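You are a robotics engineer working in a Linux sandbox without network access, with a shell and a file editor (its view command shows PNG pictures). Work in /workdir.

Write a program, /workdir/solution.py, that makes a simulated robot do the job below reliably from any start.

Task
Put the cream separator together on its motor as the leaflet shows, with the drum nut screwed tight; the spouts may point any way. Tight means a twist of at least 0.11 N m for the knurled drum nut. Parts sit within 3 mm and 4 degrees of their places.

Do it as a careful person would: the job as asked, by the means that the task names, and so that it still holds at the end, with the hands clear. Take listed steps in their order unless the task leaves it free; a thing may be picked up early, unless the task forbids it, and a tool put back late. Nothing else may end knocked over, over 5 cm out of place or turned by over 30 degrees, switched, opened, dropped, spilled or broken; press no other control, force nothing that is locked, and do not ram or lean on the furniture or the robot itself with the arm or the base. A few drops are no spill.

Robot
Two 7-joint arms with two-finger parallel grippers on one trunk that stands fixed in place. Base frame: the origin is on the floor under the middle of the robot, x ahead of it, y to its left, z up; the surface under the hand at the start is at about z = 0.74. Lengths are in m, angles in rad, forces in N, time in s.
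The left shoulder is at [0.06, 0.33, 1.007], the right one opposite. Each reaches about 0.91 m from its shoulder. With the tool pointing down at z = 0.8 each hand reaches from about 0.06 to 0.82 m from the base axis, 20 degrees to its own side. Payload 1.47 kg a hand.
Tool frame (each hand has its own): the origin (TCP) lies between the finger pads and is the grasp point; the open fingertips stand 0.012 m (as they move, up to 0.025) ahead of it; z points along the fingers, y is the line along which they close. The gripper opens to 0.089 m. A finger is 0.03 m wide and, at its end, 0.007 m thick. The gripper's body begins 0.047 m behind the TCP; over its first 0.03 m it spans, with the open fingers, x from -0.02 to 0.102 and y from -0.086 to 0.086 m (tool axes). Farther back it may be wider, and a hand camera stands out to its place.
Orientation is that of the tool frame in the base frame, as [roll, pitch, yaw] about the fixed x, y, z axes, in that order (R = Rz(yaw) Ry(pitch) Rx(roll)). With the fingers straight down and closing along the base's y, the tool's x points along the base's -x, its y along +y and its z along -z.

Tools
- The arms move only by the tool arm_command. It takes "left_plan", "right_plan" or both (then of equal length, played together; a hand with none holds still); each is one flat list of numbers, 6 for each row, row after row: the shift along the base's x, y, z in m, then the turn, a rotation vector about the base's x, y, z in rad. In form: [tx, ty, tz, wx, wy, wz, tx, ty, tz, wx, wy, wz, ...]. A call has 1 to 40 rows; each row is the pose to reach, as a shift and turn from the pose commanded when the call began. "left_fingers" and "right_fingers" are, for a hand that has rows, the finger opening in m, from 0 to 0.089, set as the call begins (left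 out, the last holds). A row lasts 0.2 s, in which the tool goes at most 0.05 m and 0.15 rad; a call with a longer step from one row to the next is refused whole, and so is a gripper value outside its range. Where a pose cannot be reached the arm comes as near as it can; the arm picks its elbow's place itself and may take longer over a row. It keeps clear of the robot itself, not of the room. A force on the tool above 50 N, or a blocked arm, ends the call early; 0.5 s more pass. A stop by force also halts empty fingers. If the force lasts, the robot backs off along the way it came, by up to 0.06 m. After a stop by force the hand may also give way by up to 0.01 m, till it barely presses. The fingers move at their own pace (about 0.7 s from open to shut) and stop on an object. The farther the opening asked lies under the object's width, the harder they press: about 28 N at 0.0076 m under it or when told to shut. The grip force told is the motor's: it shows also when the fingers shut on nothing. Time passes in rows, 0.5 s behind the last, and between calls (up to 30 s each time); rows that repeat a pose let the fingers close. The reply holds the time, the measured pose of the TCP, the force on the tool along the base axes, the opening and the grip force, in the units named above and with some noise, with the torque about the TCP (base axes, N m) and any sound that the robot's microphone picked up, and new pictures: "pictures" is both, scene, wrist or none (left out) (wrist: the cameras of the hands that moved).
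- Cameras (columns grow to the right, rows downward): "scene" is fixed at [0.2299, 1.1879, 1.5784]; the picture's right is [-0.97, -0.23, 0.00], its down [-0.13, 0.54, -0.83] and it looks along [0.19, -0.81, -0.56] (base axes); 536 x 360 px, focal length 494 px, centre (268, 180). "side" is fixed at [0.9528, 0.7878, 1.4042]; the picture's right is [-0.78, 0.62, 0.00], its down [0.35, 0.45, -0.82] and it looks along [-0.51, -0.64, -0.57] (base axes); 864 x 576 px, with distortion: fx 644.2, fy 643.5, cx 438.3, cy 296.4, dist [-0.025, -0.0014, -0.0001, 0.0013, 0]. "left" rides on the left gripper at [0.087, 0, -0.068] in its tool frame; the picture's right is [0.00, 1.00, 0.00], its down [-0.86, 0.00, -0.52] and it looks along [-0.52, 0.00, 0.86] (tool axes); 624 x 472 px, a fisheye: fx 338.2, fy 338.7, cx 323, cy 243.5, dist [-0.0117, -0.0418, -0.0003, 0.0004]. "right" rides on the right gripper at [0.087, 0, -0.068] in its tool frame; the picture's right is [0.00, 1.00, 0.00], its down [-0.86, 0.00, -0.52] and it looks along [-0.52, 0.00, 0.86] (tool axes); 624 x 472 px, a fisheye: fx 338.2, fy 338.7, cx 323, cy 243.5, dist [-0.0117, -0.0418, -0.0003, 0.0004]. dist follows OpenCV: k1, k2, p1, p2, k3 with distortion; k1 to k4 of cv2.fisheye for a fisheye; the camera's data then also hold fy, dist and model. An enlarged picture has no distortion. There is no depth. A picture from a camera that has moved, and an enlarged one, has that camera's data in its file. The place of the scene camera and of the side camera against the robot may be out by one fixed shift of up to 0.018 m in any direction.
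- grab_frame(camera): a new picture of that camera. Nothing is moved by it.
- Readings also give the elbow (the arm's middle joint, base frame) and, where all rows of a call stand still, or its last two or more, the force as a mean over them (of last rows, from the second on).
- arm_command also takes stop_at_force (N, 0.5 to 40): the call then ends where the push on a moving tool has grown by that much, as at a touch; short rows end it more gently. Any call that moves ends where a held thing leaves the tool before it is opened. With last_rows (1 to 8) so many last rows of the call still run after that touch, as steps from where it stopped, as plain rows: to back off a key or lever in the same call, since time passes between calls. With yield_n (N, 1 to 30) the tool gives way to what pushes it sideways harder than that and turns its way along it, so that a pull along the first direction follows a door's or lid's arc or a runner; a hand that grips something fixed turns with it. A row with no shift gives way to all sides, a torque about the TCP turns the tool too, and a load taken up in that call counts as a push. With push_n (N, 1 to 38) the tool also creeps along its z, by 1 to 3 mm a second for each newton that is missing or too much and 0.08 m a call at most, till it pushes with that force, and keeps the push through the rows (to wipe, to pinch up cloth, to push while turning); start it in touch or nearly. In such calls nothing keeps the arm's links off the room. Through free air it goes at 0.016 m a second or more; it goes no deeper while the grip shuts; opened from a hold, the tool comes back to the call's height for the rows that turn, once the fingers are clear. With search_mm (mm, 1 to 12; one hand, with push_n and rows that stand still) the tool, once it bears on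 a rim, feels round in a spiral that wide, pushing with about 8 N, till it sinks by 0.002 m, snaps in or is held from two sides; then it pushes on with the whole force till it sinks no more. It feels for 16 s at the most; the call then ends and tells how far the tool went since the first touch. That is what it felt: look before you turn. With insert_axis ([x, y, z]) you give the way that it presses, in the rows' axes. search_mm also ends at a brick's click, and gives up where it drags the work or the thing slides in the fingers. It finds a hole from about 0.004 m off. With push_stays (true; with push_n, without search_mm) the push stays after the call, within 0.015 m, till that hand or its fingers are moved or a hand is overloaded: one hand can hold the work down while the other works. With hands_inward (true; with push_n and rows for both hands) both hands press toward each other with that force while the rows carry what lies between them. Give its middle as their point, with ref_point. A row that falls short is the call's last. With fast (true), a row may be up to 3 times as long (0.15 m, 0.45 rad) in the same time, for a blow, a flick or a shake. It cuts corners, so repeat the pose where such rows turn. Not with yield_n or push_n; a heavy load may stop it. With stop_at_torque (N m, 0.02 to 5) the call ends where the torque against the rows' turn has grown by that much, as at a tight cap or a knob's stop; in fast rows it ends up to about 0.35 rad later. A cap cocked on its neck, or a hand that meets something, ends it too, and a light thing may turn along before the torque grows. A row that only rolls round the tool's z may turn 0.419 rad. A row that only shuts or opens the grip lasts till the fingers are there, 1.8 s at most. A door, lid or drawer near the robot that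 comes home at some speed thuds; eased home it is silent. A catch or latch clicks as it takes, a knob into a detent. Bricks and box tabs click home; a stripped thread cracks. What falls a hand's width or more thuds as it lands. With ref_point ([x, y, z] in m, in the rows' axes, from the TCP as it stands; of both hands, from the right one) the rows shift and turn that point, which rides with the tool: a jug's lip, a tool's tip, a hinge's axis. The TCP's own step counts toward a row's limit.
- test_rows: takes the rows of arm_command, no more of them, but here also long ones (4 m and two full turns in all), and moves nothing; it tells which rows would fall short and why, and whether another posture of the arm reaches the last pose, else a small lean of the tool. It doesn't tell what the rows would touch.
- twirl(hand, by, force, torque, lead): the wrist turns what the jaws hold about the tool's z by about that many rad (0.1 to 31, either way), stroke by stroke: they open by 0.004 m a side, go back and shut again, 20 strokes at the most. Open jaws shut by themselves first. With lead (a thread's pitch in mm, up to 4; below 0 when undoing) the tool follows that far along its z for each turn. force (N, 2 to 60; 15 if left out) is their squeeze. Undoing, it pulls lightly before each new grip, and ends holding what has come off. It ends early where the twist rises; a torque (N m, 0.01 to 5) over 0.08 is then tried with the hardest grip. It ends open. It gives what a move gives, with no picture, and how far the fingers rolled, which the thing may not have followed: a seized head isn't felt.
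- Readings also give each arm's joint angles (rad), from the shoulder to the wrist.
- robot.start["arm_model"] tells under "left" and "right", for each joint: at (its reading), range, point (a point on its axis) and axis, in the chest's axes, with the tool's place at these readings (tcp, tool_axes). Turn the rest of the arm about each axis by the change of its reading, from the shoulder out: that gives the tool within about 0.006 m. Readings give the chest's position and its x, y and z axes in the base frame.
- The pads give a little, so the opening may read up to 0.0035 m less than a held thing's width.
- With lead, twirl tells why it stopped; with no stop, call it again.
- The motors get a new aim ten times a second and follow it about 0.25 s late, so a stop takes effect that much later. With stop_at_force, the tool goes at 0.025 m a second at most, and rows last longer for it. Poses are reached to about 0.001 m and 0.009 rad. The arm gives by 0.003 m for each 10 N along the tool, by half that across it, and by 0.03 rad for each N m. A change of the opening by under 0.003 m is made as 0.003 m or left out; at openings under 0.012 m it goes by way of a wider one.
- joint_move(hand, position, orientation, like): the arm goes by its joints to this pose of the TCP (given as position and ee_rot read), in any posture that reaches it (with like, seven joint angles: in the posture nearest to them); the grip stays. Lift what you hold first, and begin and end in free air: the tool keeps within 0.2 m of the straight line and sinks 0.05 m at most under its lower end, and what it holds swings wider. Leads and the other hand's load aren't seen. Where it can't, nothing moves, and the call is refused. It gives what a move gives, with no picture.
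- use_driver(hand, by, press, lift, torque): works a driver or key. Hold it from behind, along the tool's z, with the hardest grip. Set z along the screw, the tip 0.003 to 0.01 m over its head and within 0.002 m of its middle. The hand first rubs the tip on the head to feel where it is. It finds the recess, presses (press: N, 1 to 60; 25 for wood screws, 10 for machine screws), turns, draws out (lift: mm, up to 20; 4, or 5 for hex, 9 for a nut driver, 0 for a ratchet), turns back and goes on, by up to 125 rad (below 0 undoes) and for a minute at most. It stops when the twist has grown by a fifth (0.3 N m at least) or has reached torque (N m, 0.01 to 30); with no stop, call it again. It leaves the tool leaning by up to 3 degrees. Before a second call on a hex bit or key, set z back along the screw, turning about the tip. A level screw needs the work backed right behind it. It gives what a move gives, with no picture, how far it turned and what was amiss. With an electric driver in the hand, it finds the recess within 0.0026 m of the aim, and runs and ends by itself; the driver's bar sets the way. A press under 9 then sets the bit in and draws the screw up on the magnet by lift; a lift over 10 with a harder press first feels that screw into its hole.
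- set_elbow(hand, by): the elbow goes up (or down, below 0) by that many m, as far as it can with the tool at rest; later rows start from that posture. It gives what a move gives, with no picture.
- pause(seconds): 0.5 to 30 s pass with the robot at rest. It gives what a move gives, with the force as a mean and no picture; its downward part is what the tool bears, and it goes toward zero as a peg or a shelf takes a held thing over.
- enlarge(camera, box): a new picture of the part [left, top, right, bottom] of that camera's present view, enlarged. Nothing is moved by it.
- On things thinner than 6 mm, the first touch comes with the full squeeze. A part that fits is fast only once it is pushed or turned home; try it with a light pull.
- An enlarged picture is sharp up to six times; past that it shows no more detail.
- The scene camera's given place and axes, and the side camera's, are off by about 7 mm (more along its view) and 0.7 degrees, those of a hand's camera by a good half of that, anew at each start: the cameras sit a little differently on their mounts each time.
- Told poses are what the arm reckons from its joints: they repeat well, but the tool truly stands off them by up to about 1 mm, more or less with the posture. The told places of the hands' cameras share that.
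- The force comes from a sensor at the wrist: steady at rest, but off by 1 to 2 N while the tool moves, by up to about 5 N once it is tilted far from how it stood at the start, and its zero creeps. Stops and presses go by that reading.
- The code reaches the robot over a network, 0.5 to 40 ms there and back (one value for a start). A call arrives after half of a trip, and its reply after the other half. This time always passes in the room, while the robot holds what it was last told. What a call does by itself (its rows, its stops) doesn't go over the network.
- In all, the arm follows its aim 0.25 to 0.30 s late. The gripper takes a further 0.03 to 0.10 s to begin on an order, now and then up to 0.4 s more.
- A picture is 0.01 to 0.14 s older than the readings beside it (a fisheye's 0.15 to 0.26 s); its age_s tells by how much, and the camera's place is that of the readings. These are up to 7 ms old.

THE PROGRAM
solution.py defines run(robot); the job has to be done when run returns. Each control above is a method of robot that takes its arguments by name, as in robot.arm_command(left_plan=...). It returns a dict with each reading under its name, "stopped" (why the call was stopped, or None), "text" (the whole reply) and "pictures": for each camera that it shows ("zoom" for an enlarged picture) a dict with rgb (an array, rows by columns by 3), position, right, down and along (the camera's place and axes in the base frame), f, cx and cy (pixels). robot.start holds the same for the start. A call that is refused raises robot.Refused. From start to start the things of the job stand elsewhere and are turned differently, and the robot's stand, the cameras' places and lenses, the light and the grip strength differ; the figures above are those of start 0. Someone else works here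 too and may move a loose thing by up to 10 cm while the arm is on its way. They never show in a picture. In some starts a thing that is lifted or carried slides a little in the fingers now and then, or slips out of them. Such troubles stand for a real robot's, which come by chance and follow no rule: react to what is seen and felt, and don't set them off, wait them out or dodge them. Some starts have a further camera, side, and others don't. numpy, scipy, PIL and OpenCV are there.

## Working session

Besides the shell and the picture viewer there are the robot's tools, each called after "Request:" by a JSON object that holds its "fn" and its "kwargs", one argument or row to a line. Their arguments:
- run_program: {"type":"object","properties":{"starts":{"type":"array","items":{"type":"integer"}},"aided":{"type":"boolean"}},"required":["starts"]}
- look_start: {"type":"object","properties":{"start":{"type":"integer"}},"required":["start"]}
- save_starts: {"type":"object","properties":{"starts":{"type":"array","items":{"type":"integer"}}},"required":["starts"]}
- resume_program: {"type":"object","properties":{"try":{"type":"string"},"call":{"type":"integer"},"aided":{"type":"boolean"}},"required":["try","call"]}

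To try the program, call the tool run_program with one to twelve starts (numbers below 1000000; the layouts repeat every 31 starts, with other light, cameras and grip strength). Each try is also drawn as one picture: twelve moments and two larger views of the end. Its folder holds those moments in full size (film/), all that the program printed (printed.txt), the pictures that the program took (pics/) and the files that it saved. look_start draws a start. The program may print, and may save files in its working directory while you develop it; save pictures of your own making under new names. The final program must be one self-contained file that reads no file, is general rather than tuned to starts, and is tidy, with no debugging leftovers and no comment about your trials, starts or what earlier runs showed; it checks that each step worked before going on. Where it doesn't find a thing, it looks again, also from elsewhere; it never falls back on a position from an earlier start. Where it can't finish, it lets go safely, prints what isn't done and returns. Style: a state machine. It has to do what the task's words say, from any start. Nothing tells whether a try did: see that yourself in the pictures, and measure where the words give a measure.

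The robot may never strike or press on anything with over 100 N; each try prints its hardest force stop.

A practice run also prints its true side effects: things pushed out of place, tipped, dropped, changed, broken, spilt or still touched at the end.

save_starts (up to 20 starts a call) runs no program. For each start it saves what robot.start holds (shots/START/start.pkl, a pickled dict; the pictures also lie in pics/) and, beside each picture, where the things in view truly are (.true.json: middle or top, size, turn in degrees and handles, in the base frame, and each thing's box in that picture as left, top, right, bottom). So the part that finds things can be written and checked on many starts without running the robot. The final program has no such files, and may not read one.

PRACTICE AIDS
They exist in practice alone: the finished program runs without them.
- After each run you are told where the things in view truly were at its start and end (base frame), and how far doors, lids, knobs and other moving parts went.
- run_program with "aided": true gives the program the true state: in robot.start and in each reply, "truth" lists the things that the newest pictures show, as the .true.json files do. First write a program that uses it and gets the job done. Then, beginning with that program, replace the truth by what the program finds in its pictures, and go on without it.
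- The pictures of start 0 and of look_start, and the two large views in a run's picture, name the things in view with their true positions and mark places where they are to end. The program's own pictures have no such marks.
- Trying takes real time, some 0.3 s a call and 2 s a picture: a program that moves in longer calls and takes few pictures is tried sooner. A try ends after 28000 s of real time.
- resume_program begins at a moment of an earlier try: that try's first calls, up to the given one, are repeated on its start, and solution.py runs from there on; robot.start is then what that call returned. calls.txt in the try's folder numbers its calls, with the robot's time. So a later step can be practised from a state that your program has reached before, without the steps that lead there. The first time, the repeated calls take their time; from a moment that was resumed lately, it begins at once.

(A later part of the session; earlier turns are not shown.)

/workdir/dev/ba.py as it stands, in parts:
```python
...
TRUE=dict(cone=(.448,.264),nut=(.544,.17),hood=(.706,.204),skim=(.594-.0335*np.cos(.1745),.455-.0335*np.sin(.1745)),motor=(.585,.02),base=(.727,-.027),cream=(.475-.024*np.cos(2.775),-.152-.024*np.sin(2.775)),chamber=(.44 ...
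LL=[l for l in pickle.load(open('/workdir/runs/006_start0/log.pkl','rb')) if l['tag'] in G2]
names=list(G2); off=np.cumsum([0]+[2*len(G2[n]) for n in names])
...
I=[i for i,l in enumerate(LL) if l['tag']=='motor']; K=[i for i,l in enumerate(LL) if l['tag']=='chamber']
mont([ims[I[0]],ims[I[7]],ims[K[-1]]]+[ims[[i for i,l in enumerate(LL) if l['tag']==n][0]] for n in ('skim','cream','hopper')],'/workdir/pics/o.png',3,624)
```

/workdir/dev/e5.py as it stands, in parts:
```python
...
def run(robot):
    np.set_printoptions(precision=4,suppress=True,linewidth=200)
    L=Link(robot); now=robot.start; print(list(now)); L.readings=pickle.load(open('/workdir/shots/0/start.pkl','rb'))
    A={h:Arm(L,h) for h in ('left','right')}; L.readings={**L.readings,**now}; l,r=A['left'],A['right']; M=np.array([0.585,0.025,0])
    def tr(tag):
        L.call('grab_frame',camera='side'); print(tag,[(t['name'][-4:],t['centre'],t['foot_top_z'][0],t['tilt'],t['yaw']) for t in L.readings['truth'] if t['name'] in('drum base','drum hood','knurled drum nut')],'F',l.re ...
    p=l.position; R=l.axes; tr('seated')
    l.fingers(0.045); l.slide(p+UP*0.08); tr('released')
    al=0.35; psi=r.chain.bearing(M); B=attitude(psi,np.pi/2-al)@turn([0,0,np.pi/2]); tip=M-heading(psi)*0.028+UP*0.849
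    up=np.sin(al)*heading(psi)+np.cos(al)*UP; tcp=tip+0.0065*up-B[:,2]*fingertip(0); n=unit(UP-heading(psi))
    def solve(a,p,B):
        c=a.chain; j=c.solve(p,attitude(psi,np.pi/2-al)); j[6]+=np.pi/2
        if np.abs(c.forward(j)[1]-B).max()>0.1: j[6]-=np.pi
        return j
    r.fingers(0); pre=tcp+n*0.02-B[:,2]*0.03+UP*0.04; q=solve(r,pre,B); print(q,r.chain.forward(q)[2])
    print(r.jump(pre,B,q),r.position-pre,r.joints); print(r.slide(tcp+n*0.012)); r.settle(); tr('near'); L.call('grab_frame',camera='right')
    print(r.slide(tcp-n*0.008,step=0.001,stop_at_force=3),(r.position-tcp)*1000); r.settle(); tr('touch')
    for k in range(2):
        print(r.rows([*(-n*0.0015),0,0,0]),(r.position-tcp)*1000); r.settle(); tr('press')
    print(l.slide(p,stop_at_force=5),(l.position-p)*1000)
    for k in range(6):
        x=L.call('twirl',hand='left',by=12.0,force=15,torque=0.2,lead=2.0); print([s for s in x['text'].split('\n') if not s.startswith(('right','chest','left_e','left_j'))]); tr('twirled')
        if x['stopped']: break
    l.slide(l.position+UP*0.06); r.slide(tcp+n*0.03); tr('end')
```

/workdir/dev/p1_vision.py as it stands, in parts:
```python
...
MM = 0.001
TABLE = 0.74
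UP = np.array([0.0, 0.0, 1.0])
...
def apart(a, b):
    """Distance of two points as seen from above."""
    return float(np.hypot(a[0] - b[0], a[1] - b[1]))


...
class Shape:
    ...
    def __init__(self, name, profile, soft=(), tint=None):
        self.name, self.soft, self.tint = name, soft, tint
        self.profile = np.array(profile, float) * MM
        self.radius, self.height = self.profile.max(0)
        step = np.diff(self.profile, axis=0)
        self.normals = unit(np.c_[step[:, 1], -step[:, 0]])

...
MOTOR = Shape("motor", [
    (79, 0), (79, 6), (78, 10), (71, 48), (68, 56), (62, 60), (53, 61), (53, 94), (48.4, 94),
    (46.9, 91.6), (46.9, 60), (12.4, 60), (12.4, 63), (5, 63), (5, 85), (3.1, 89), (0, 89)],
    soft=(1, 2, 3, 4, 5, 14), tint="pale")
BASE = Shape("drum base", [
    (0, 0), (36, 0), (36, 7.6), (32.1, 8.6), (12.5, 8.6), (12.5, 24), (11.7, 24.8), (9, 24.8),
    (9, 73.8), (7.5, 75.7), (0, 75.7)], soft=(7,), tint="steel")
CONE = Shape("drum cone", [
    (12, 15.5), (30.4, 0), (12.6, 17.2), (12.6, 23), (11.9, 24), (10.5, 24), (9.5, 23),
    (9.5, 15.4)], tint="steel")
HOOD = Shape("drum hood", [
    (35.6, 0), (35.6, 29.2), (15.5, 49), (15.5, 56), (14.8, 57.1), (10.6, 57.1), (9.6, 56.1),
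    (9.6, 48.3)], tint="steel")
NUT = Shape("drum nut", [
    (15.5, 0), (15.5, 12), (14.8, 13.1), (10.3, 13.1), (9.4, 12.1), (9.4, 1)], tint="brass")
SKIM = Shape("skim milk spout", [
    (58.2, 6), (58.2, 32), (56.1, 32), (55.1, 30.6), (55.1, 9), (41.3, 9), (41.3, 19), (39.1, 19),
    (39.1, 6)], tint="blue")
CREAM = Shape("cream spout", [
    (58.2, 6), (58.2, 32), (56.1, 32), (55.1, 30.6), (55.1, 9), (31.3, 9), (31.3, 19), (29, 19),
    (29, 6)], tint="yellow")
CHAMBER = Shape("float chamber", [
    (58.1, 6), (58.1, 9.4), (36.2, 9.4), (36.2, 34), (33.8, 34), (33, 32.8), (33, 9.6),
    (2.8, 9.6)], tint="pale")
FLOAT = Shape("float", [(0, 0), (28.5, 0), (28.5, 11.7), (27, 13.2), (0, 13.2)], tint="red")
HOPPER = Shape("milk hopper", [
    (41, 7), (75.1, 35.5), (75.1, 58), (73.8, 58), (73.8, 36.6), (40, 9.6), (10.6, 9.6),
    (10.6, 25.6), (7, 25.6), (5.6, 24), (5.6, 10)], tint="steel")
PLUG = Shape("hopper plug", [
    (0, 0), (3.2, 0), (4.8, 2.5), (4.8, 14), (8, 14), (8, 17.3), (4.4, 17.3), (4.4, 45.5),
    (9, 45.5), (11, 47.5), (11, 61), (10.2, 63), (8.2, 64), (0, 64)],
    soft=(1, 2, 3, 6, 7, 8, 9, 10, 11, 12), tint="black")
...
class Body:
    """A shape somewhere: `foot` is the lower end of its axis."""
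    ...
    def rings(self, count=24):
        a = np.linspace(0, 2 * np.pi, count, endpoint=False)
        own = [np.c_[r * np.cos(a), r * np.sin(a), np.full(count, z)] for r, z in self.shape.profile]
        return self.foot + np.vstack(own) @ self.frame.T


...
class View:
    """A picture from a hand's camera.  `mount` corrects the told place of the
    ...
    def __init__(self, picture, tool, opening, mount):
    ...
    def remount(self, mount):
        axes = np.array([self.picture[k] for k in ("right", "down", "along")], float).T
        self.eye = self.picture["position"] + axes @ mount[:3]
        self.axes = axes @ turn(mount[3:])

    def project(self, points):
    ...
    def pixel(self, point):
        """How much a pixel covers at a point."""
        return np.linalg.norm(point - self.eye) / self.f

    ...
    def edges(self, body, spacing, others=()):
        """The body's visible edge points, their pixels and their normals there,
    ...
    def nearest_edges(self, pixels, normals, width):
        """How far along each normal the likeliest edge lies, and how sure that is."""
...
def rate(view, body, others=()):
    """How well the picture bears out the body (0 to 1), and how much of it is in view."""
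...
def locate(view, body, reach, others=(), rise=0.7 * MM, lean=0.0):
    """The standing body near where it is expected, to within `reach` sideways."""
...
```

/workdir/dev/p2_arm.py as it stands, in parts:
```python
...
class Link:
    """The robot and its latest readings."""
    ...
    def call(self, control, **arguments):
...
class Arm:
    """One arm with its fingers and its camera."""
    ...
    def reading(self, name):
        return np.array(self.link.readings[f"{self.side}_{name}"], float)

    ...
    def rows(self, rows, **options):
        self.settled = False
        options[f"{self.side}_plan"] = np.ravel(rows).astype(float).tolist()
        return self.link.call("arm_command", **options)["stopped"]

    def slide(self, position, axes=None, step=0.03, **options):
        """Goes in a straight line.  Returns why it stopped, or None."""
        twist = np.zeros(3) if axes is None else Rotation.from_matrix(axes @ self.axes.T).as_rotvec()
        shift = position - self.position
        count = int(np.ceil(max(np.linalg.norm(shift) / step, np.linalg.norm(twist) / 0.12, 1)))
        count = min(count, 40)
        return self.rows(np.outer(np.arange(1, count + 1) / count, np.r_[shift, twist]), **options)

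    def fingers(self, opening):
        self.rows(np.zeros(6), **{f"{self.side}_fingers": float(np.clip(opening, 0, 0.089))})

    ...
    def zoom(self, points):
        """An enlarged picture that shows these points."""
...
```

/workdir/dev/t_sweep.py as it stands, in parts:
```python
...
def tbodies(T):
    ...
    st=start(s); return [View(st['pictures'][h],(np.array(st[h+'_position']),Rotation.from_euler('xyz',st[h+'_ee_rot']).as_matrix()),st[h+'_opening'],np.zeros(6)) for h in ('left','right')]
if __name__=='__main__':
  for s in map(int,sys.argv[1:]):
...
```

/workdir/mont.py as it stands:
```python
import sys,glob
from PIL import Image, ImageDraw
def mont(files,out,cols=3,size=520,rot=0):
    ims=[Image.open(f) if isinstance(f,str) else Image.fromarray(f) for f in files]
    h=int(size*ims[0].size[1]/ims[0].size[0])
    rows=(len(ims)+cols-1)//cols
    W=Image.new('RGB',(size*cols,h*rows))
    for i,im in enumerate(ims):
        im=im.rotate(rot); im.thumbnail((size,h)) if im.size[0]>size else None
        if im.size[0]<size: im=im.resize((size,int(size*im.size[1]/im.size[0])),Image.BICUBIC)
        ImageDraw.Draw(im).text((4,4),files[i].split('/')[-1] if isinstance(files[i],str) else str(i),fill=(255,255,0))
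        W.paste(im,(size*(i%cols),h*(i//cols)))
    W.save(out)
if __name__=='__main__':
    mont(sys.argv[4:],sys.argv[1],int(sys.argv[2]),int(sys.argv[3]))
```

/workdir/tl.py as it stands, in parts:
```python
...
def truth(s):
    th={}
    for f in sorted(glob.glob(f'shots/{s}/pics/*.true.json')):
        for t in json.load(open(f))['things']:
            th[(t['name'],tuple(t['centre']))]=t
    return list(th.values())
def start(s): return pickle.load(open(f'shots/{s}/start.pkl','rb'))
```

Request:
{"fn": "resume_program", "kwargs": {
  "try": "008_start0",
  "call": 266,
  "aided": true
}}

```text
start 0: the program ran to its end; ended at 460 s after 44 calls; force stops 0; side effects: none; picture: runs/010_start0/film.png
truly, at the start (base frame, m): drum base middle [0.727, -0.027, 0.778], turned -53.0 degrees; drum cone middle [0.448, 0.264, 0.752], turned -35.0 degrees; drum cone middle [0.461, 0.111, 0.752], turned 16.0 degrees; drum cone middle [0.401, 0.467, 0.752], turned 80.0 degrees; drum hood middle [0.706, 0.204, 0.768], turned 34.0 degrees; skim milk spout middle [0.594, 0.455, 0.756], turned 10.0 degrees; cream spout middle [0.475, -0.152, 0.756], turned 159.0 degrees; float chamber middle [0.441, -0.344, 0.757], turned -83.0 degrees; float middle [0.775, -0.245, 0.746], turned -176.0 degrees; milk hopper middle [0.639, -0.35, 0.769], turned -85.0 degrees; hopper plug middle [0.609, -0.179, 0.772], turned -76.0 degrees; knurled drum nut middle [0.544, 0.17, 0.746], turned 122.0 degrees; round block middle [0.685, -0.13, 0.75], turned -90.0 degrees
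truly, at the end (base frame, m): drum base middle [0.585, 0.026, 0.842], turned 70.0 degrees; drum hood middle [0.584, 0.026, 0.84], turned 130.0 degrees; skim milk spout middle [0.613, 0.006, 0.842], turned -34.0 degrees; cream spout middle [0.561, 0.026, 0.868], turned 172.0 degrees; float chamber middle [0.586, 0.024, 0.901], turned -46.0 degrees; milk hopper middle [0.585, 0.024, 0.941], turned -49.0 degrees; hopper plug middle [0.586, 0.025, 0.961], turned 32.0 degrees; knurled drum nut middle [0.585, 0.026, 0.883], turned 162.0 degrees; round block middle [0.685, -0.13, 0.75], turned -90.0 degrees; separator leaflet middle [0.939, -0.035, 0.873], turned -93.0 degrees
start [('pper', [0.585, 0.024, 0.941], 0.911, 0), ('plug', [0.585, 0.024, 0.966], 0.933, 2)] F [ 0.3 -0.4  0.4] [-0.03  0.02  0.  ] [0.5855 0.0247 1.0086]
None [ 0.4 -0.4  2.7] [0.5855 0.0246 1.0085] []
 [('pper', [0.585, 0.024, 0.941], 0.911, 0), ('plug', [0.585, 0.024, 0.966], 0.933, 2)] F [ 0.4 -0.4  2.7] [-0.02  0.02  0.  ] [0.5855 0.0246 1.0085]
None [-0.1 -0.8  5.1] [0.5856 0.0246 1.0085] []
None [-0.2 -0.8  6.2] [0.5857 0.0247 1.0085] []
None [-0.3 -0.9  8.5] [0.586  0.025  1.0085] []
 [('pper', [0.585, 0.024, 0.941], 0.911, 0), ('plug', [0.585, 0.024, 0.966], 0.933, 2)] F [-0.3 -0.9  8.5] [-0.05  0.12 -0.01] [0.586  0.025  1.0085]
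None [-0.2 -1.3  9.2] [0.5857 0.025  1.0085] []
None [-0.2 -1.2 11.7] [0.5861 0.0251 1.0084] []
None [ 0.2 -1.2 12.1] [0.5866 0.025  1.0078] []
 [('pper', [0.585, 0.024, 0.941], 0.911, 0), ('plug', [0.585, 0.024, 0.965], 0.932, 2)] F [ 0.2 -1.2 12.1] [-0.08  0.07  0.01] [0.5866 0.025  1.0078]
None [ 0.7 -0.7 10.7] [0.5868 0.0254 1.0051] []
None [ 0.3 -1.1 11.9] [0.5867 0.0254 1.0042] []
None [ 0.2 -1.4 13.9] [0.5867 0.0254 1.0042] []
 [('pper', [0.585, 0.024, 0.94], 0.911, 0), ('plug', [0.586, 0.024, 0.961], 0.929, 2)] F [ 0.2 -1.4 13.9] [-0.03  0.04  0.  ] [0.5867 0.0254 1.0042]
None [ 0.6 -1.3 14.7] [0.5865 0.0254 1.0042] []
None [ 0.2 -1.3 16.9] [0.5867 0.0257 1.0041] []
None [ 0.1 -0.8 17.9] [0.5868 0.0256 1.004 ] []
 [('pper', [0.585, 0.024, 0.94], 0.911, 0), ('plug', [0.586, 0.025, 0.961], 0.929, 2)] F [ 0.1 -0.8 17.9] [-0.01  0.06  0.  ] [0.5868 0.0256 1.004 ]
None [ 0.3 -0.5 18.8] [0.5874 0.0261 1.0038] []
pushed [('pper', [0.585, 0.024, 0.94], 0.911, 0), ('plug', [0.586, 0.025, 0.961], 0.928, 3)] F [ 0.3 -0.5 18.8] [-0.01  0.07  0.01] [0.5874 0.0261 1.0038]
back [('pper', [0.584, 0.024, 0.941], 0.911, 0), ('plug', [0.586, 0.025, 0.961], 0.928, 3)] F [ 1.5  0.4 10.2] [ 0.05 -0.01  0.  ] [0.5869 0.0259 1.0038]
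end [('pper', [0.585, 0.024, 0.941], 0.912, 0), ('plug', [0.586, 0.025, 0.961], 0.928, 3)] F [ 0.3 -0.2 -0.2] [0.02 0.05 0.  ] [0.5859 0.0245 1.0351]
```

```bash
cd /workdir; ls runs/010_start0/pics/*zoom.png; python3 - <<'EOF'
from mont import mont
import glob, numpy as np
from PIL import Image
z=sorted(glob.glob('runs/010_start0/pics/*zoom.png'))
s=sorted(glob.glob('runs/010_start0/pics/*side.png'))[-1]
L=Image.open('pics/leaf.png')
mont([z[-1],np.array(Image.open(s).crop((270,150,390,270)).resize((600,600),Image.BICUBIC).convert('RGB')),np.array(L.crop((440,770,590,920)).resize((600,600),Image.BICUBIC).convert('RGB')),np.array(L.crop((160,745,320,905)).resize((600,600),Image.BICUBIC).convert('RGB'))],'pics/a0.png',4,450)
EOF
```

```text
runs/010_start0/pics/307_zoom.png
runs/010_start0/pics/344_zoom.png
runs/010_start0/pics/353_zoom.png
```

View /workdir/pics/a0.png

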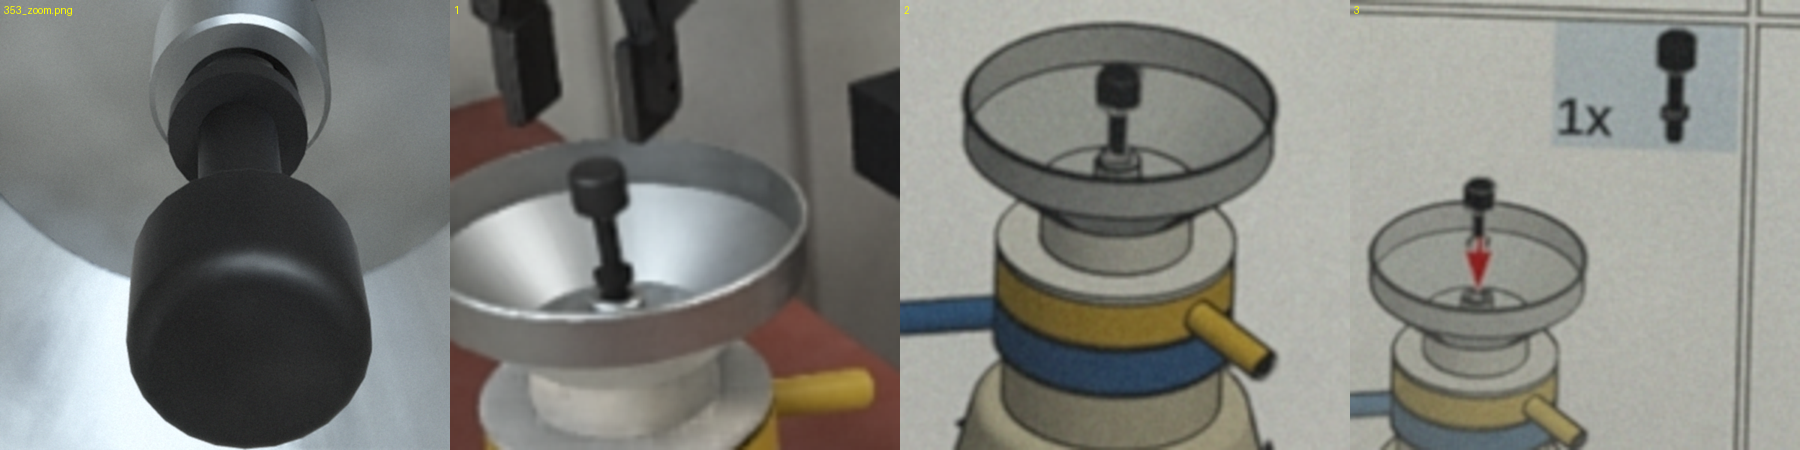

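```bash
cd /workdir; cat > dev/e6.py <<'EOF'


import pickle
def run(robot):
    np.set_printoptions(precision=4,suppress=True,linewidth=200)
    L=Link(robot); now=robot.start; L.readings=pickle.load(open('/workdir/shots/0/start.pkl','rb'))
    A={h:Arm(L,h) for h in ('left','right')}; L.readings={**L.readings,**now}; l,r=A['left'],A['right']; M=np.array([0.585,0.025,0])
    def tr(tag):
        L.call('grab_frame',camera='side'); print(tag,[(t['name'][-4:],t['centre'],t['foot_top_z'][0],t['tilt']) for t in L.readings['truth'] if t['name'] in('hopper plug','milk hopper')],'F',r.reading('force'),r.reading('moment'),r.position)
    def say(): print('   ',[x for x in L.readings['text'].split('\n') if not x.startswith(('right','left','chest'))])
    tr('start'); p=r.position; R=r.axes
    r.fingers(0.04); r.slide(p+UP*0.05); r.fingers(0); r.slide(p+UP*0.02); r.slide(p+UP*0.005,step=0.001,stop_at_force=2); tr('touch')
    for f in (6,12,20,28,36):
        r.rows(np.zeros((10,6)),push_n=f); say(); tr(f)
    r.slide(p+UP*0.04); r.fingers(0.04); tr('end'); r.zoom(Body(PLUG,M+UP*0.923).rings())
EOF
cat dev/p1_vision.py dev/p2_arm.py dev/e6.py > solution.py
```

```text
(no output)
```

Request:
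{"fn": "resume_program", "kwargs": {
  "try": "008_start0",
  "call": 266,
  "aided": true
}}

```text
start 0: the program ran to its end; ended at 452 s after 22 calls; force stops 0; side effects: none; picture: runs/011_start0/film.png
truly, at the start (base frame, m): drum base middle [0.727, -0.027, 0.778], turned -53.0 degrees; drum cone middle [0.448, 0.264, 0.752], turned -35.0 degrees; drum cone middle [0.461, 0.111, 0.752], turned 16.0 degrees; drum cone middle [0.401, 0.467, 0.752], turned 80.0 degrees; drum hood middle [0.706, 0.204, 0.768], turned 34.0 degrees; skim milk spout middle [0.594, 0.455, 0.756], turned 10.0 degrees; cream spout middle [0.475, -0.152, 0.756], turned 159.0 degrees; float chamber middle [0.441, -0.344, 0.757], turned -83.0 degrees; float middle [0.775, -0.245, 0.746], turned -176.0 degrees; milk hopper middle [0.639, -0.35, 0.769], turned -85.0 degrees; hopper plug middle [0.609, -0.179, 0.772], turned -76.0 degrees; knurled drum nut middle [0.544, 0.17, 0.746], turned 122.0 degrees; round block middle [0.685, -0.13, 0.75], turned -90.0 degrees
truly, at the end (base frame, m): skim milk spout middle [0.613, 0.006, 0.842], turned -34.0 degrees; cream spout middle [0.561, 0.026, 0.868], turned 172.0 degrees; float chamber middle [0.586, 0.024, 0.901], turned -46.0 degrees; milk hopper middle [0.585, 0.024, 0.941], turned -49.0 degrees; hopper plug middle [0.586, 0.024, 0.954], turned 32.0 degrees; round block middle [0.685, -0.13, 0.75], turned -90.0 degrees; separator leaflet middle [0.939, -0.035, 0.873], turned -93.0 degrees
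start [('pper', [0.585, 0.024, 0.941], 0.911, 0), ('plug', [0.585, 0.024, 0.966], 0.933, 2)] F [ 0.3 -0.4  0.4] [-0.03  0.02  0.  ] [0.5857 0.0244 1.0088]
touch [('pper', [0.585, 0.024, 0.941], 0.912, 0), ('plug', [0.585, 0.023, 0.966], 0.933, 2)] F [ 0.2 -0.2  0.4] [0.03 0.02 0.  ] [0.5859 0.025  1.0232]
    ['time: 438.0']
6 [('pper', [0.585, 0.024, 0.941], 0.911, 0), ('plug', [0.585, 0.024, 0.966], 0.933, 2)] F [-0.3 -0.5  6.3] [ 0.02  0.09 -0.01] [0.5859 0.0253 1.0232]
    ['time: 440.6']
12 [('pper', [0.585, 0.024, 0.941], 0.911, 0), ('plug', [0.585, 0.024, 0.963], 0.93, 1)] F [-0.8  0.  10.5] [0.01 0.1  0.01] [0.586  0.0253 1.0201]
    ['time: 443.3']
20 [('pper', [0.585, 0.024, 0.941], 0.911, 0), ('plug', [0.586, 0.024, 0.958], 0.926, 1)] F [-1.3 -0.6 18.7] [-0.07  0.16  0.  ] [0.5858 0.0262 1.0154]
    ['time: 445.9']
28 [('pper', [0.586, 0.024, 0.941], 0.91, 1), ('plug', [0.587, 0.024, 0.954], 0.922, 0)] F [-2.4 -1.1 28.2] [-0.12  0.27 -0.01] [0.587  0.0267 1.0112]
    ['time: 448.6']
36 [('pper', [0.587, 0.025, 0.941], 0.91, 1), ('plug', [0.588, 0.025, 0.954], 0.922, 1)] F [-2.9 -1.7 36. ] [-0.16  0.31 -0.01] [0.5874 0.0273 1.0114]
end [('pper', [0.585, 0.024, 0.941], 0.912, 0), ('plug', [0.586, 0.024, 0.954], 0.922, 0)] F [ 0.2 -0.1 -0.1] [ 0.01  0.02 -0.01] [0.5837 0.0222 1.0182]
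```

```bash
cd /workdir; export OMP_NUM_THREADS=1
cat > dev/fitprof.py <<'EOF'
from t_sweep import *
import pickle, sys
from mont import mont
np.set_printoptions(precision=2,suppress=True,linewidth=200)
SH=dict(cone=CONE,hood=HOOD,nut=NUT,base=BASE,skim=SKIM,cream=CREAM,chamber=CHAMBER,float=FLOAT,hopper=HOPPER,motor=MOTOR,plug=PLUG)
L=pickle.load(open('runs/006_start0/log.pkl','rb')); T=tbodies(truth(0))+[Body(MOTOR,[0.585,0.025,TABLE])]
H=dict(left=np.array([0.8,1.5,3.8,2.2,-2.7,7.0])/1e3,right=np.array([-2.5,0.5,5.7,-6.1,3.6,-10.1])/1e3)
def draw(v,b):
    im=v.rgb.copy()
    for u in v.edges(b,5*v.pixel(b.foot))[1]: cv2.circle(im,tuple((u*16).astype(int)),12,(0,255,0),-1,cv2.LINE_AA,4)
    return im
def load(tags=SH):
  O=[]
  for l in L:
    if l['tag'] not in tags: continue
    sh=SH[l['tag']]; b=min([x for x in T if x.shape is sh],key=lambda x:apart(x.foot,l['P']))
    O.append((l,View(l['pic'],(l['p'],l['R']),l['opening'],H[l['hand']]),b))
  return O
if __name__=='__main__':
  ims=[]
  for l,v,b in load():
    t=time.time(); f=locate(v,b,0.008,rise=3*MM); print(l['tag'],l['hand'],(f.foot-b.foot)*1000,'%.2f %.1fs'%(f.score,time.time()-t))
    if l['tag'] in('motor','plug'): ims.append(draw(v,f))
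  mont([ims[i] for i in (0,5,7,9,10,11)],'pics/o.png',3,624)
EOF
python3 dev/fitprof.py
```

```text
motor right [ 0.6   0.35 -0.97] 0.67 0.2s
motor right [ 0.62  0.48 -1.01] 0.69 0.2s
motor right [ 0.82  0.88 -1.02] 0.70 0.2s
motor right [ 0.79  0.45 -1.1 ] 0.69 0.2s
motor right [ 0.62  0.94 -0.81] 0.70 0.2s
motor right [ 0.73  0.12 -0.55] 0.66 0.2s
motor right [ 1.04  0.36 -0.48] 0.67 0.2s
motor right [ 0.72  0.57 -1.09] 0.68 0.2s
motor right [ 0.69  0.59 -1.07] 0.66 0.2s
cream right [ 1.09 -0.34  0.17] 0.74 0.2s
cream right [ 0.69 -0.1  -0.01] 0.76 0.2s
cream right [0.96 0.36 0.08] 0.80 0.2s
chamber right [1.08 0.11 1.21] 0.73 0.2s
chamber right [1.05 0.   0.9 ] 0.74 0.2s
chamber right [ 1.31 -0.21  0.97] 0.77 0.2s
hopper right [0.89 0.35 0.94] 0.79 0.2s
hopper right [0.72 0.48 0.61] 0.83 0.2s
hopper right [1.2  0.37 0.61] 0.88 0.2s
plug right [ 1.34 -0.97 -0.81] 0.72 0.2s
plug right [ 0.37  0.27 -0.59] 0.74 0.2s
plug right [ 1.11  1.54 -0.7 ] 0.78 0.2s
float right [0.95 0.02 0.99] 0.63 0.2s
float right [0.92 0.19 0.57] 0.74 0.2s
float right [0.78 0.4  0.78] 0.76 0.2s
base right [0.93 0.82 1.1 ] 0.80 0.2s
base right [1.23 0.8  0.67] 0.82 0.2s
base right [1.02 0.8  0.91] 0.78 0.2s
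motor left [-1.89 -0.51 -1.09] 0.74 0.2s
motor left [-1.38 -0.49 -0.99] 0.74 0.2s
motor left [-1.75  0.05 -0.84] 0.71 0.2s
motor left [-2.36 -0.04 -0.93] 0.69 0.2s
motor left [-2.02 -0.23 -0.48] 0.74 0.2s
motor left [-1.17  0.14 -0.66] 0.69 0.2s
motor left [-1.93 -0.7  -1.29] 0.75 0.2s
motor left [-2.25 -0.11 -1.39] 0.74 0.2s
motor left [-1.3  -0.49 -0.97] 0.72 0.2s
cone left [-1.63  1.37  2.37] 0.86 0.2s
cone left [-0.32  0.33  2.64] 0.84 0.2s
cone left [-1.4  -1.05  1.98] 0.84 0.2s
nut left [-1.48  1.27  2.46] 0.75 0.2s
nut left [-0.35 -0.2   2.47] 0.71 0.2s
nut left [-1.42 -1.41  2.27] 0.70 0.2s
hood left [-1.09 -0.41  0.39] 0.83 0.2s
hood left [-0.78 -0.46  0.31] 0.84 0.2s
hood left [-0.74 -0.9   0.45] 0.79 0.2s
skim left [-0.54 -0.45  0.43] 0.78 0.3s
skim left [-0.39 -0.73  0.06] 0.81 0.2s
skim left [-0.34 -1.07  0.27] 0.84 0.2s
```

View /workdir/pics/o.png

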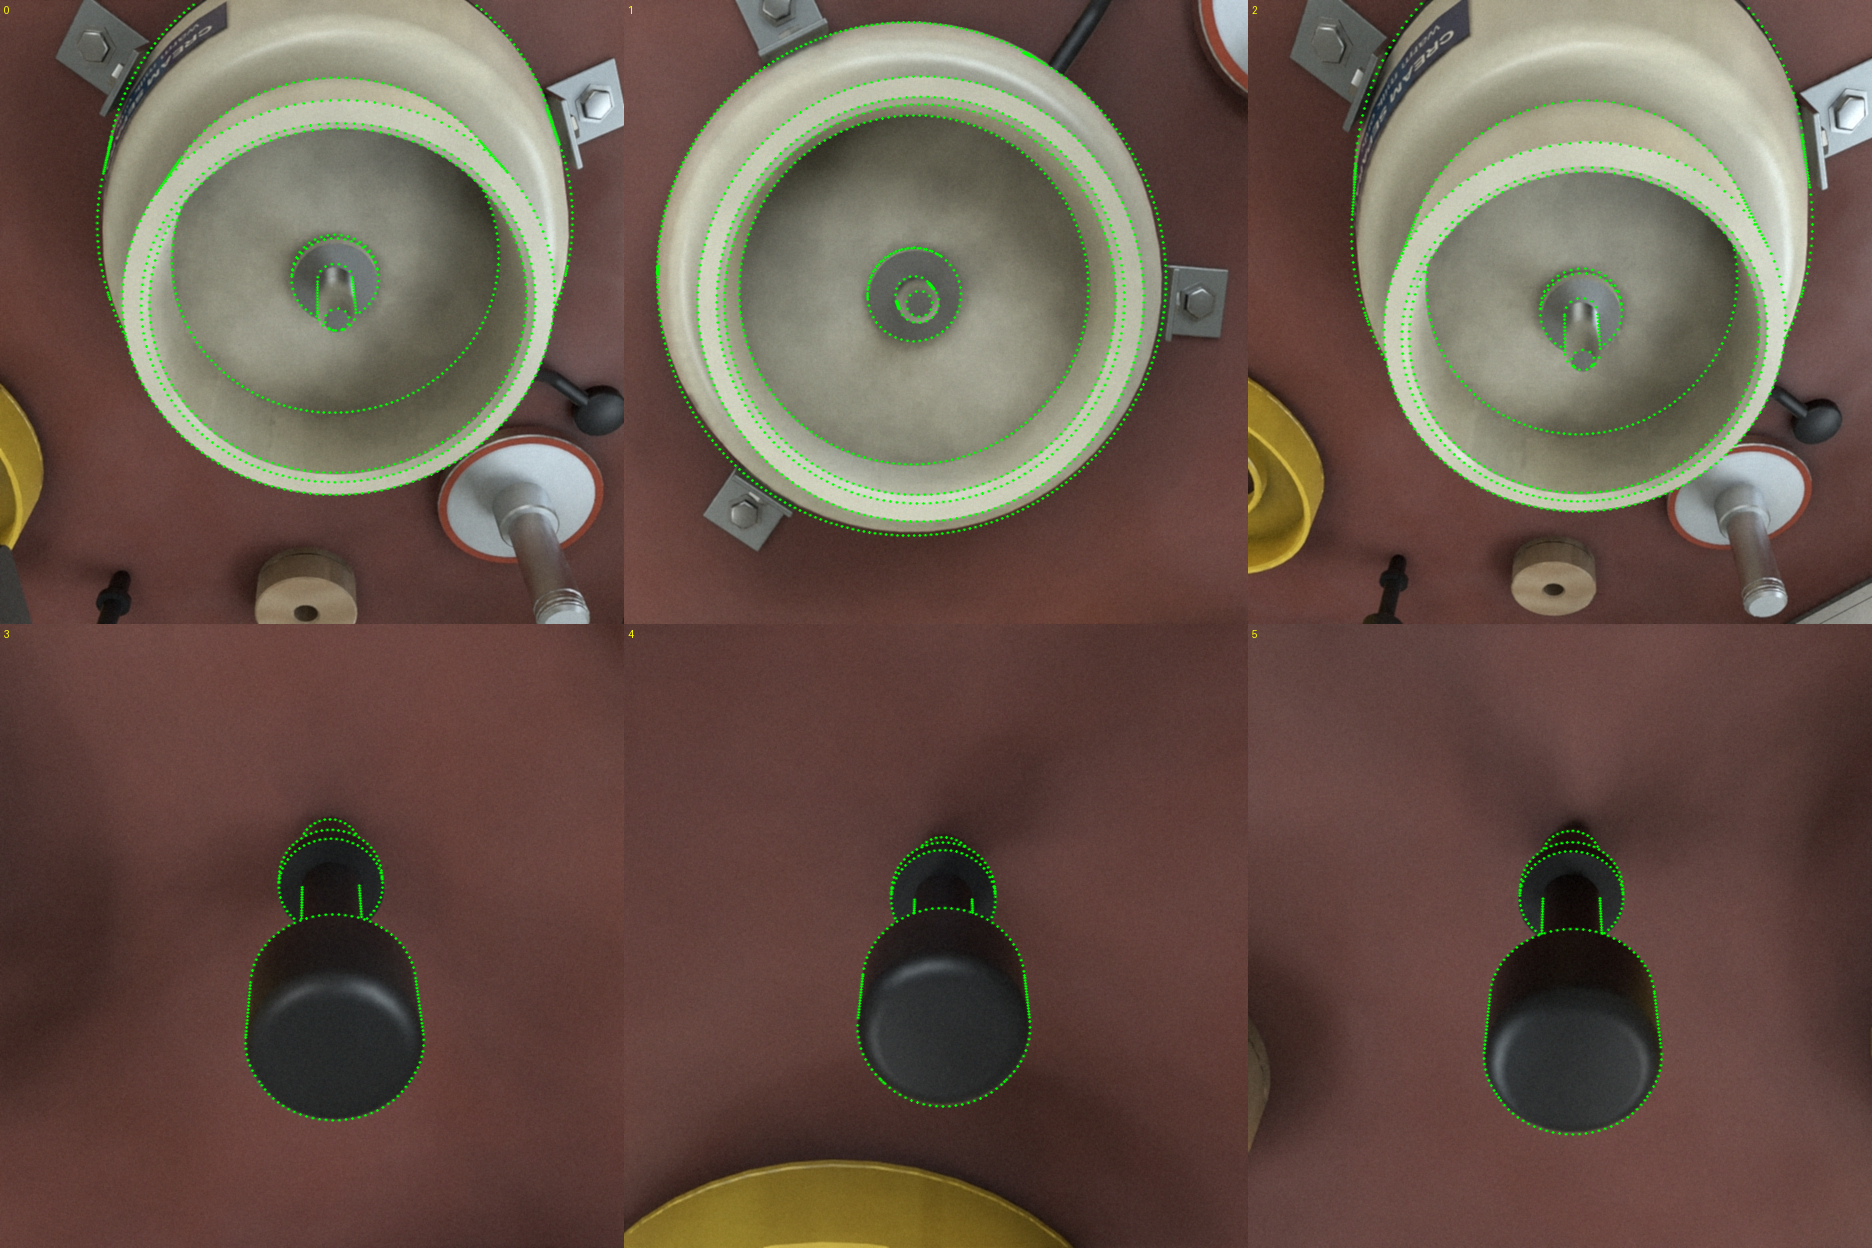

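```bash
cd /workdir; export OMP_NUM_THREADS=1; cat > dev/ba2.py <<'EOF'
from fitprof import *
import p1_vision as P
MOTOR.__init__("motor",[(77,0),(77,6),(76.5,10),(69,48),(66,56),(61,60),(53,61),(53,92),(48.4,92),(46.9,89.6),(46.9,60),(12.4,60),(12.4,64),(5,64),(5,84),(3.1,88),(0,88)],soft=MOTOR.soft)
O=[]; keys={}
for l,v,b in load(): O.append([v,l['hand'],b.shape,keys.setdefault((l['hand'],l['tag']),len(keys)),b.foot.copy(),[]])
seat={BASE:[804.2],CONE:[814,824,834],HOOD:[812],SKIM:[826],CREAM:[852],CHAMBER:[884],FLOAT:[893.6],HOPPER:[911.7]}
stack=[Body(MOTOR,[0.585,0.025,TABLE])]
for i,l in enumerate(pickle.load(open('runs/008_start0/log.pkl','rb'))):
    sh=[s for s in SH.values() if s.name==l['name']][0]; v=View(l['pic'],(l['p'],l['R']),l['opening'],H[l['hand']])
    if l['tag']=='hover': O.append([v,l['hand'],sh,keys.setdefault(i,len(keys)),l['foot'].copy(),[]])
    if l['tag']=='released' and sh in seat:
        f=np.array([0.585,0.025,seat[sh].pop(0)/1e3]); O.append([v,l['hand'],sh,keys.setdefault(i,len(keys)),f,list(stack)]); stack.append(Body(sh,f))
shapes=list(SH.values()); off=dict(zip(shapes,np.cumsum([0]+[s.profile.size for s in shapes]))); NP=sum(s.profile.size for s in shapes)
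prof0={s:s.profile.copy() for s in shapes}; nk=len(keys); N=12+2*nk+3*len(O)+NP; iP=N-NP
x=np.zeros(N); sig=np.r_[np.full(12,8e-3),np.full(2*nk,3e-3),np.full(3*len(O),2.5e-4),np.full(NP,0.7e-3)]
for s in shapes:
    for i,(r,z) in enumerate(s.profile):
        if z>s.height-1e-6 or z==0: sig[iP+off[s]+2*i+1]=1.5e-4
        if r==0: sig[iP+off[s]+2*i]=1e-7
for n,o in enumerate(O):
    f=locate(o[0],Body(o[2],o[4]),0.006,o[5],rise=1*MM); x[12+2*nk+3*n:][:3]=f.foot-o[4]
for it,W in enumerate((3,3,3,2.5,2,2,2,1.5,1.5,1.5,1.2,1.2)):
    A=np.diag(1/sig**2); g=-x/sig**2; sc=[]
    for s in shapes:
        pr=prof0[s]+x[iP+off[s]:][:s.profile.size].reshape(-1,2); s.__init__(s.name,pr/MM,s.soft,s.tint)
    for n,(v,h,s,k,f0,oth) in enumerate(O):
        im=0 if h=='left' else 6; m=H[h]+x[im:im+6]; v.remount(m)
        b=Body(s,f0+np.r_[x[12+2*k:][:2],0]+x[12+2*nk+3*n:][:3]); pts,pix,nor,_=v.edges(b,4*v.pixel(b.foot),oth)
        gap,sure=v.nearest_edges(pix,nor,W); J=np.zeros((len(pts),N)); sc.append(rate(v,b,oth)[0])
        d=lambda q:((v.project(pts+1e-5*q)-pix)*nor).sum(1)/1e-5
        T3=np.stack([d(e) for e in np.eye(3)],1); J[:,12+2*k:14+2*k]=T3[:,:2]; J[:,12+2*nk+3*n:15+2*nk+3*n]=T3
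        rel=pts-b.foot; r=np.hypot(rel[:,0],rel[:,1]); dr=d(np.c_[rel[:,:2]/r[:,None],0*r]); rz=np.c_[r,rel[:,2]]
        a,e=s.profile[:-1],np.diff(s.profile,axis=0); t=np.clip(((rz[:,None]-a)*e).sum(2)/(e*e).sum(1),0,1); j=np.linalg.norm(rz[:,None]-a-t[...,None]*e,axis=2).argmin(1); I=np.arange(len(r)); t=t[I,j]
        for jj,w in ((j,1-t),(j+1,t)): J[I,iP+off[s]+2*jj]+=w*dr; J[I,iP+off[s]+2*jj+1]+=w*T3[:,2]
        for q in range(6): v.remount(m+1e-5*np.eye(6)[q]); J[:,im+q]=((v.project(pts)-pix)*nor).sum(1)/1e-5
        v.remount(m); w=0.15*sure/(1+(gap/(0.6*W))**2); A+=J.T@(J*w[:,None]); g+=J.T@(gap*w)
    x+=np.linalg.solve(A,g); print(it,np.mean(sc))
print({h:(H[h]+x[i:i+6])*1e3 for h,i in (('left',0),('right',6))})
for s in shapes:
    print(s.name,[tuple(p) for p in (s.profile*1e3).round(1).tolist()]); print('    ',[((x[12+2*o[3]:][:2]*1e3).round(1).tolist(),(x[12+2*nk+3*n:][:3]*1e3).round(1).tolist()) for n,o in enumerate(O) if o[2] is s][::2])
EOF
python3 dev/ba2.py
```

```text
0 0.7268795673336301
1 0.7606943692479815
2 0.7737871706485748
3 0.780936918939863
4 0.7858975648880004
5 0.7898576498031616
6 0.7911713080746787
7 0.7914483334336962
8 0.7912044320787702
9 0.7912346925054278
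10 0.7911877061639513
11 0.7911308467388153
{'left': array([ 0.33,  1.61,  4.55,  3.3 ,  1.11, -0.07]), 'right': array([-1.88,  0.1 ,  6.19, -5.58,  0.02, -5.26])}
drum cone [(12.0, 15.5), (30.8, -0.3), (13.0, 17.4), (12.9, 22.9), (12.2, 24.2), (10.6, 24.2), (9.5, 23.2), (9.5, 15.2)]
     [([-1.6, 0.2], [-0.0, -0.1, 0.1]), ([-1.6, 0.2], [-0.0, 0.1, -0.2]), ([-2.0, 0.6], [-0.0, 0.0, 0.2]), ([-2.1, -0.1], [-0.0, -0.0, 0.4]), ([-2.1, 0.3], [-0.0, 0.0, 0.2])]
drum hood [(35.6, 0.0), (35.6, 29.0), (15.5, 49.1), (15.5, 55.9), (14.7, 57.1), (10.6, 57.1), (9.5, 56.1), (9.5, 48.3)]
     [([-0.9, -0.6], [-0.0, -0.0, -0.1]), ([-0.9, -0.6], [0.0, -0.0, -0.0]), ([-1.1, -0.1], [-0.0, -0.0, -0.1])]
drum nut [(15.6, 0.1), (15.8, 11.9), (15.0, 13.0), (10.5, 13.1), (9.5, 12.0), (9.4, 1.1)]
     [([-1.5, -0.2], [0.1, 0.1, 0.0]), ([-1.5, -0.2], [-0.1, 0.1, 0.1])]
drum base [(-0.0, 0.0), (36.0, 0.1), (36.1, 7.3), (32.2, 8.1), (12.5, 8.7), (12.5, 23.7), (11.7, 24.6), (8.9, 24.8), (9.2, 73.8), (7.5, 75.7), (0.0, 75.7)]
     [([1.4, 0.5], [-0.1, -0.1, 0.1]), ([1.4, 0.5], [-0.0, 0.1, -0.0]), ([1.1, 0.1], [0.0, 0.0, -0.2])]
skim milk spout [(58.0, 6.7), (58.1, 32.0), (56.0, 32.0), (54.9, 30.7), (55.0, 8.9), (41.8, 8.9), (41.3, 19.0), (39.0, 18.6), (39.0, 6.1)]
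     [([-0.5, -0.8], [0.1, 0.2, 0.0]), ([-0.5, -0.8], [-0.0, -0.1, -0.1]), ([-1.1, 0.1], [-0.0, 0.0, 0.1])]
cream spout [(58.0, 6.6), (58.0, 32.0), (55.9, 31.9), (54.9, 30.7), (54.9, 8.9), (31.9, 9.5), (31.2, 19.0), (28.9, 18.6), (28.9, 6.0)]
     [([1.1, -0.0], [0.1, 0.1, -0.0]), ([1.1, -0.0], [-0.1, -0.0, -0.1]), ([0.7, -1.7], [0.0, -0.0, 0.1])]
float chamber [(58.1, 5.4), (58.2, 9.5), (36.9, 10.5), (36.1, 33.7), (33.7, 34.2), (33.0, 32.4), (33.0, 10.6), (2.8, 9.7)]
     [([1.1, -0.0], [-0.0, 0.1, 0.2]), ([1.1, -0.0], [0.1, -0.2, -0.0]), ([1.4, -0.8], [0.0, -0.0, -0.1])]
float [(-0.0, 0.0), (28.2, 0.1), (28.5, 11.6), (27.0, 13.1), (-0.0, 13.2)]
     [([1.0, -0.2], [0.1, -0.1, 0.1]), ([1.0, -0.2], [-0.2, 0.1, 0.1]), ([0.8, -1.5], [0.0, -0.0, -0.2])]
milk hopper [(41.0, 7.0), (75.1, 35.4), (75.1, 58.2), (73.8, 57.8), (73.9, 36.6), (40.0, 9.5), (10.9, 9.7), (10.1, 25.5), (7.0, 25.9), (5.8, 23.5), (5.8, 10.1)]
     [([1.0, 0.4], [-0.1, 0.1, 0.3]), ([1.0, 0.4], [0.2, -0.2, -0.1]), ([0.8, -1.0], [0.0, -0.0, -0.2])]
motor [(76.9, 0.0), (77.0, 6.0), (77.9, 12.3), (69.2, 48.2), (67.1, 55.4), (61.0, 60.0), (53.1, 60.5), (53.1, 92.1), (48.5, 92.0), (47.0, 90.4), (46.9, 60.0), (12.0, 60.2), (12.0, 64.0), (5.0, 64.0), (5.0, 83.6), (3.2, 87.9), (0.0, 88.0)]
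     [([0.8, 0.5], [-0.2, -0.1, 0.0]), ([0.8, 0.5], [0.1, 0.3, 0.0]), ([0.8, 0.5], [-0.0, 0.1, 0.0]), ([0.8, 0.5], [0.2, -0.2, 0.2]), ([0.8, 0.5], [-0.0, 0.1, 0.0]), ([-1.9, -0.3], [0.1, -0.1, 0.0]), ([-1.9, -0.3], [-0.2, -0.0, 0.0]), ([-1.9, -0.3], [0.3, 0.1, -0.2]), ([-1.9, -0.3], [-0.0, 0.3, -0.1])]
hopper plug [(0.0, 0.0), (3.2, -0.0), (4.9, 2.3), (4.8, 14.0), (7.8, 14.5), (8.0, 18.4), (4.4, 17.3), (4.4, 45.5), (9.0, 45.5), (11.0, 47.8), (10.9, 61.0), (10.4, 62.2), (8.2, 64.0), (0.0, 64.0)]
     [([1.3, 0.3], [0.1, -0.1, 0.1]), ([1.3, 0.3], [-0.1, 0.1, 0.0])]
```

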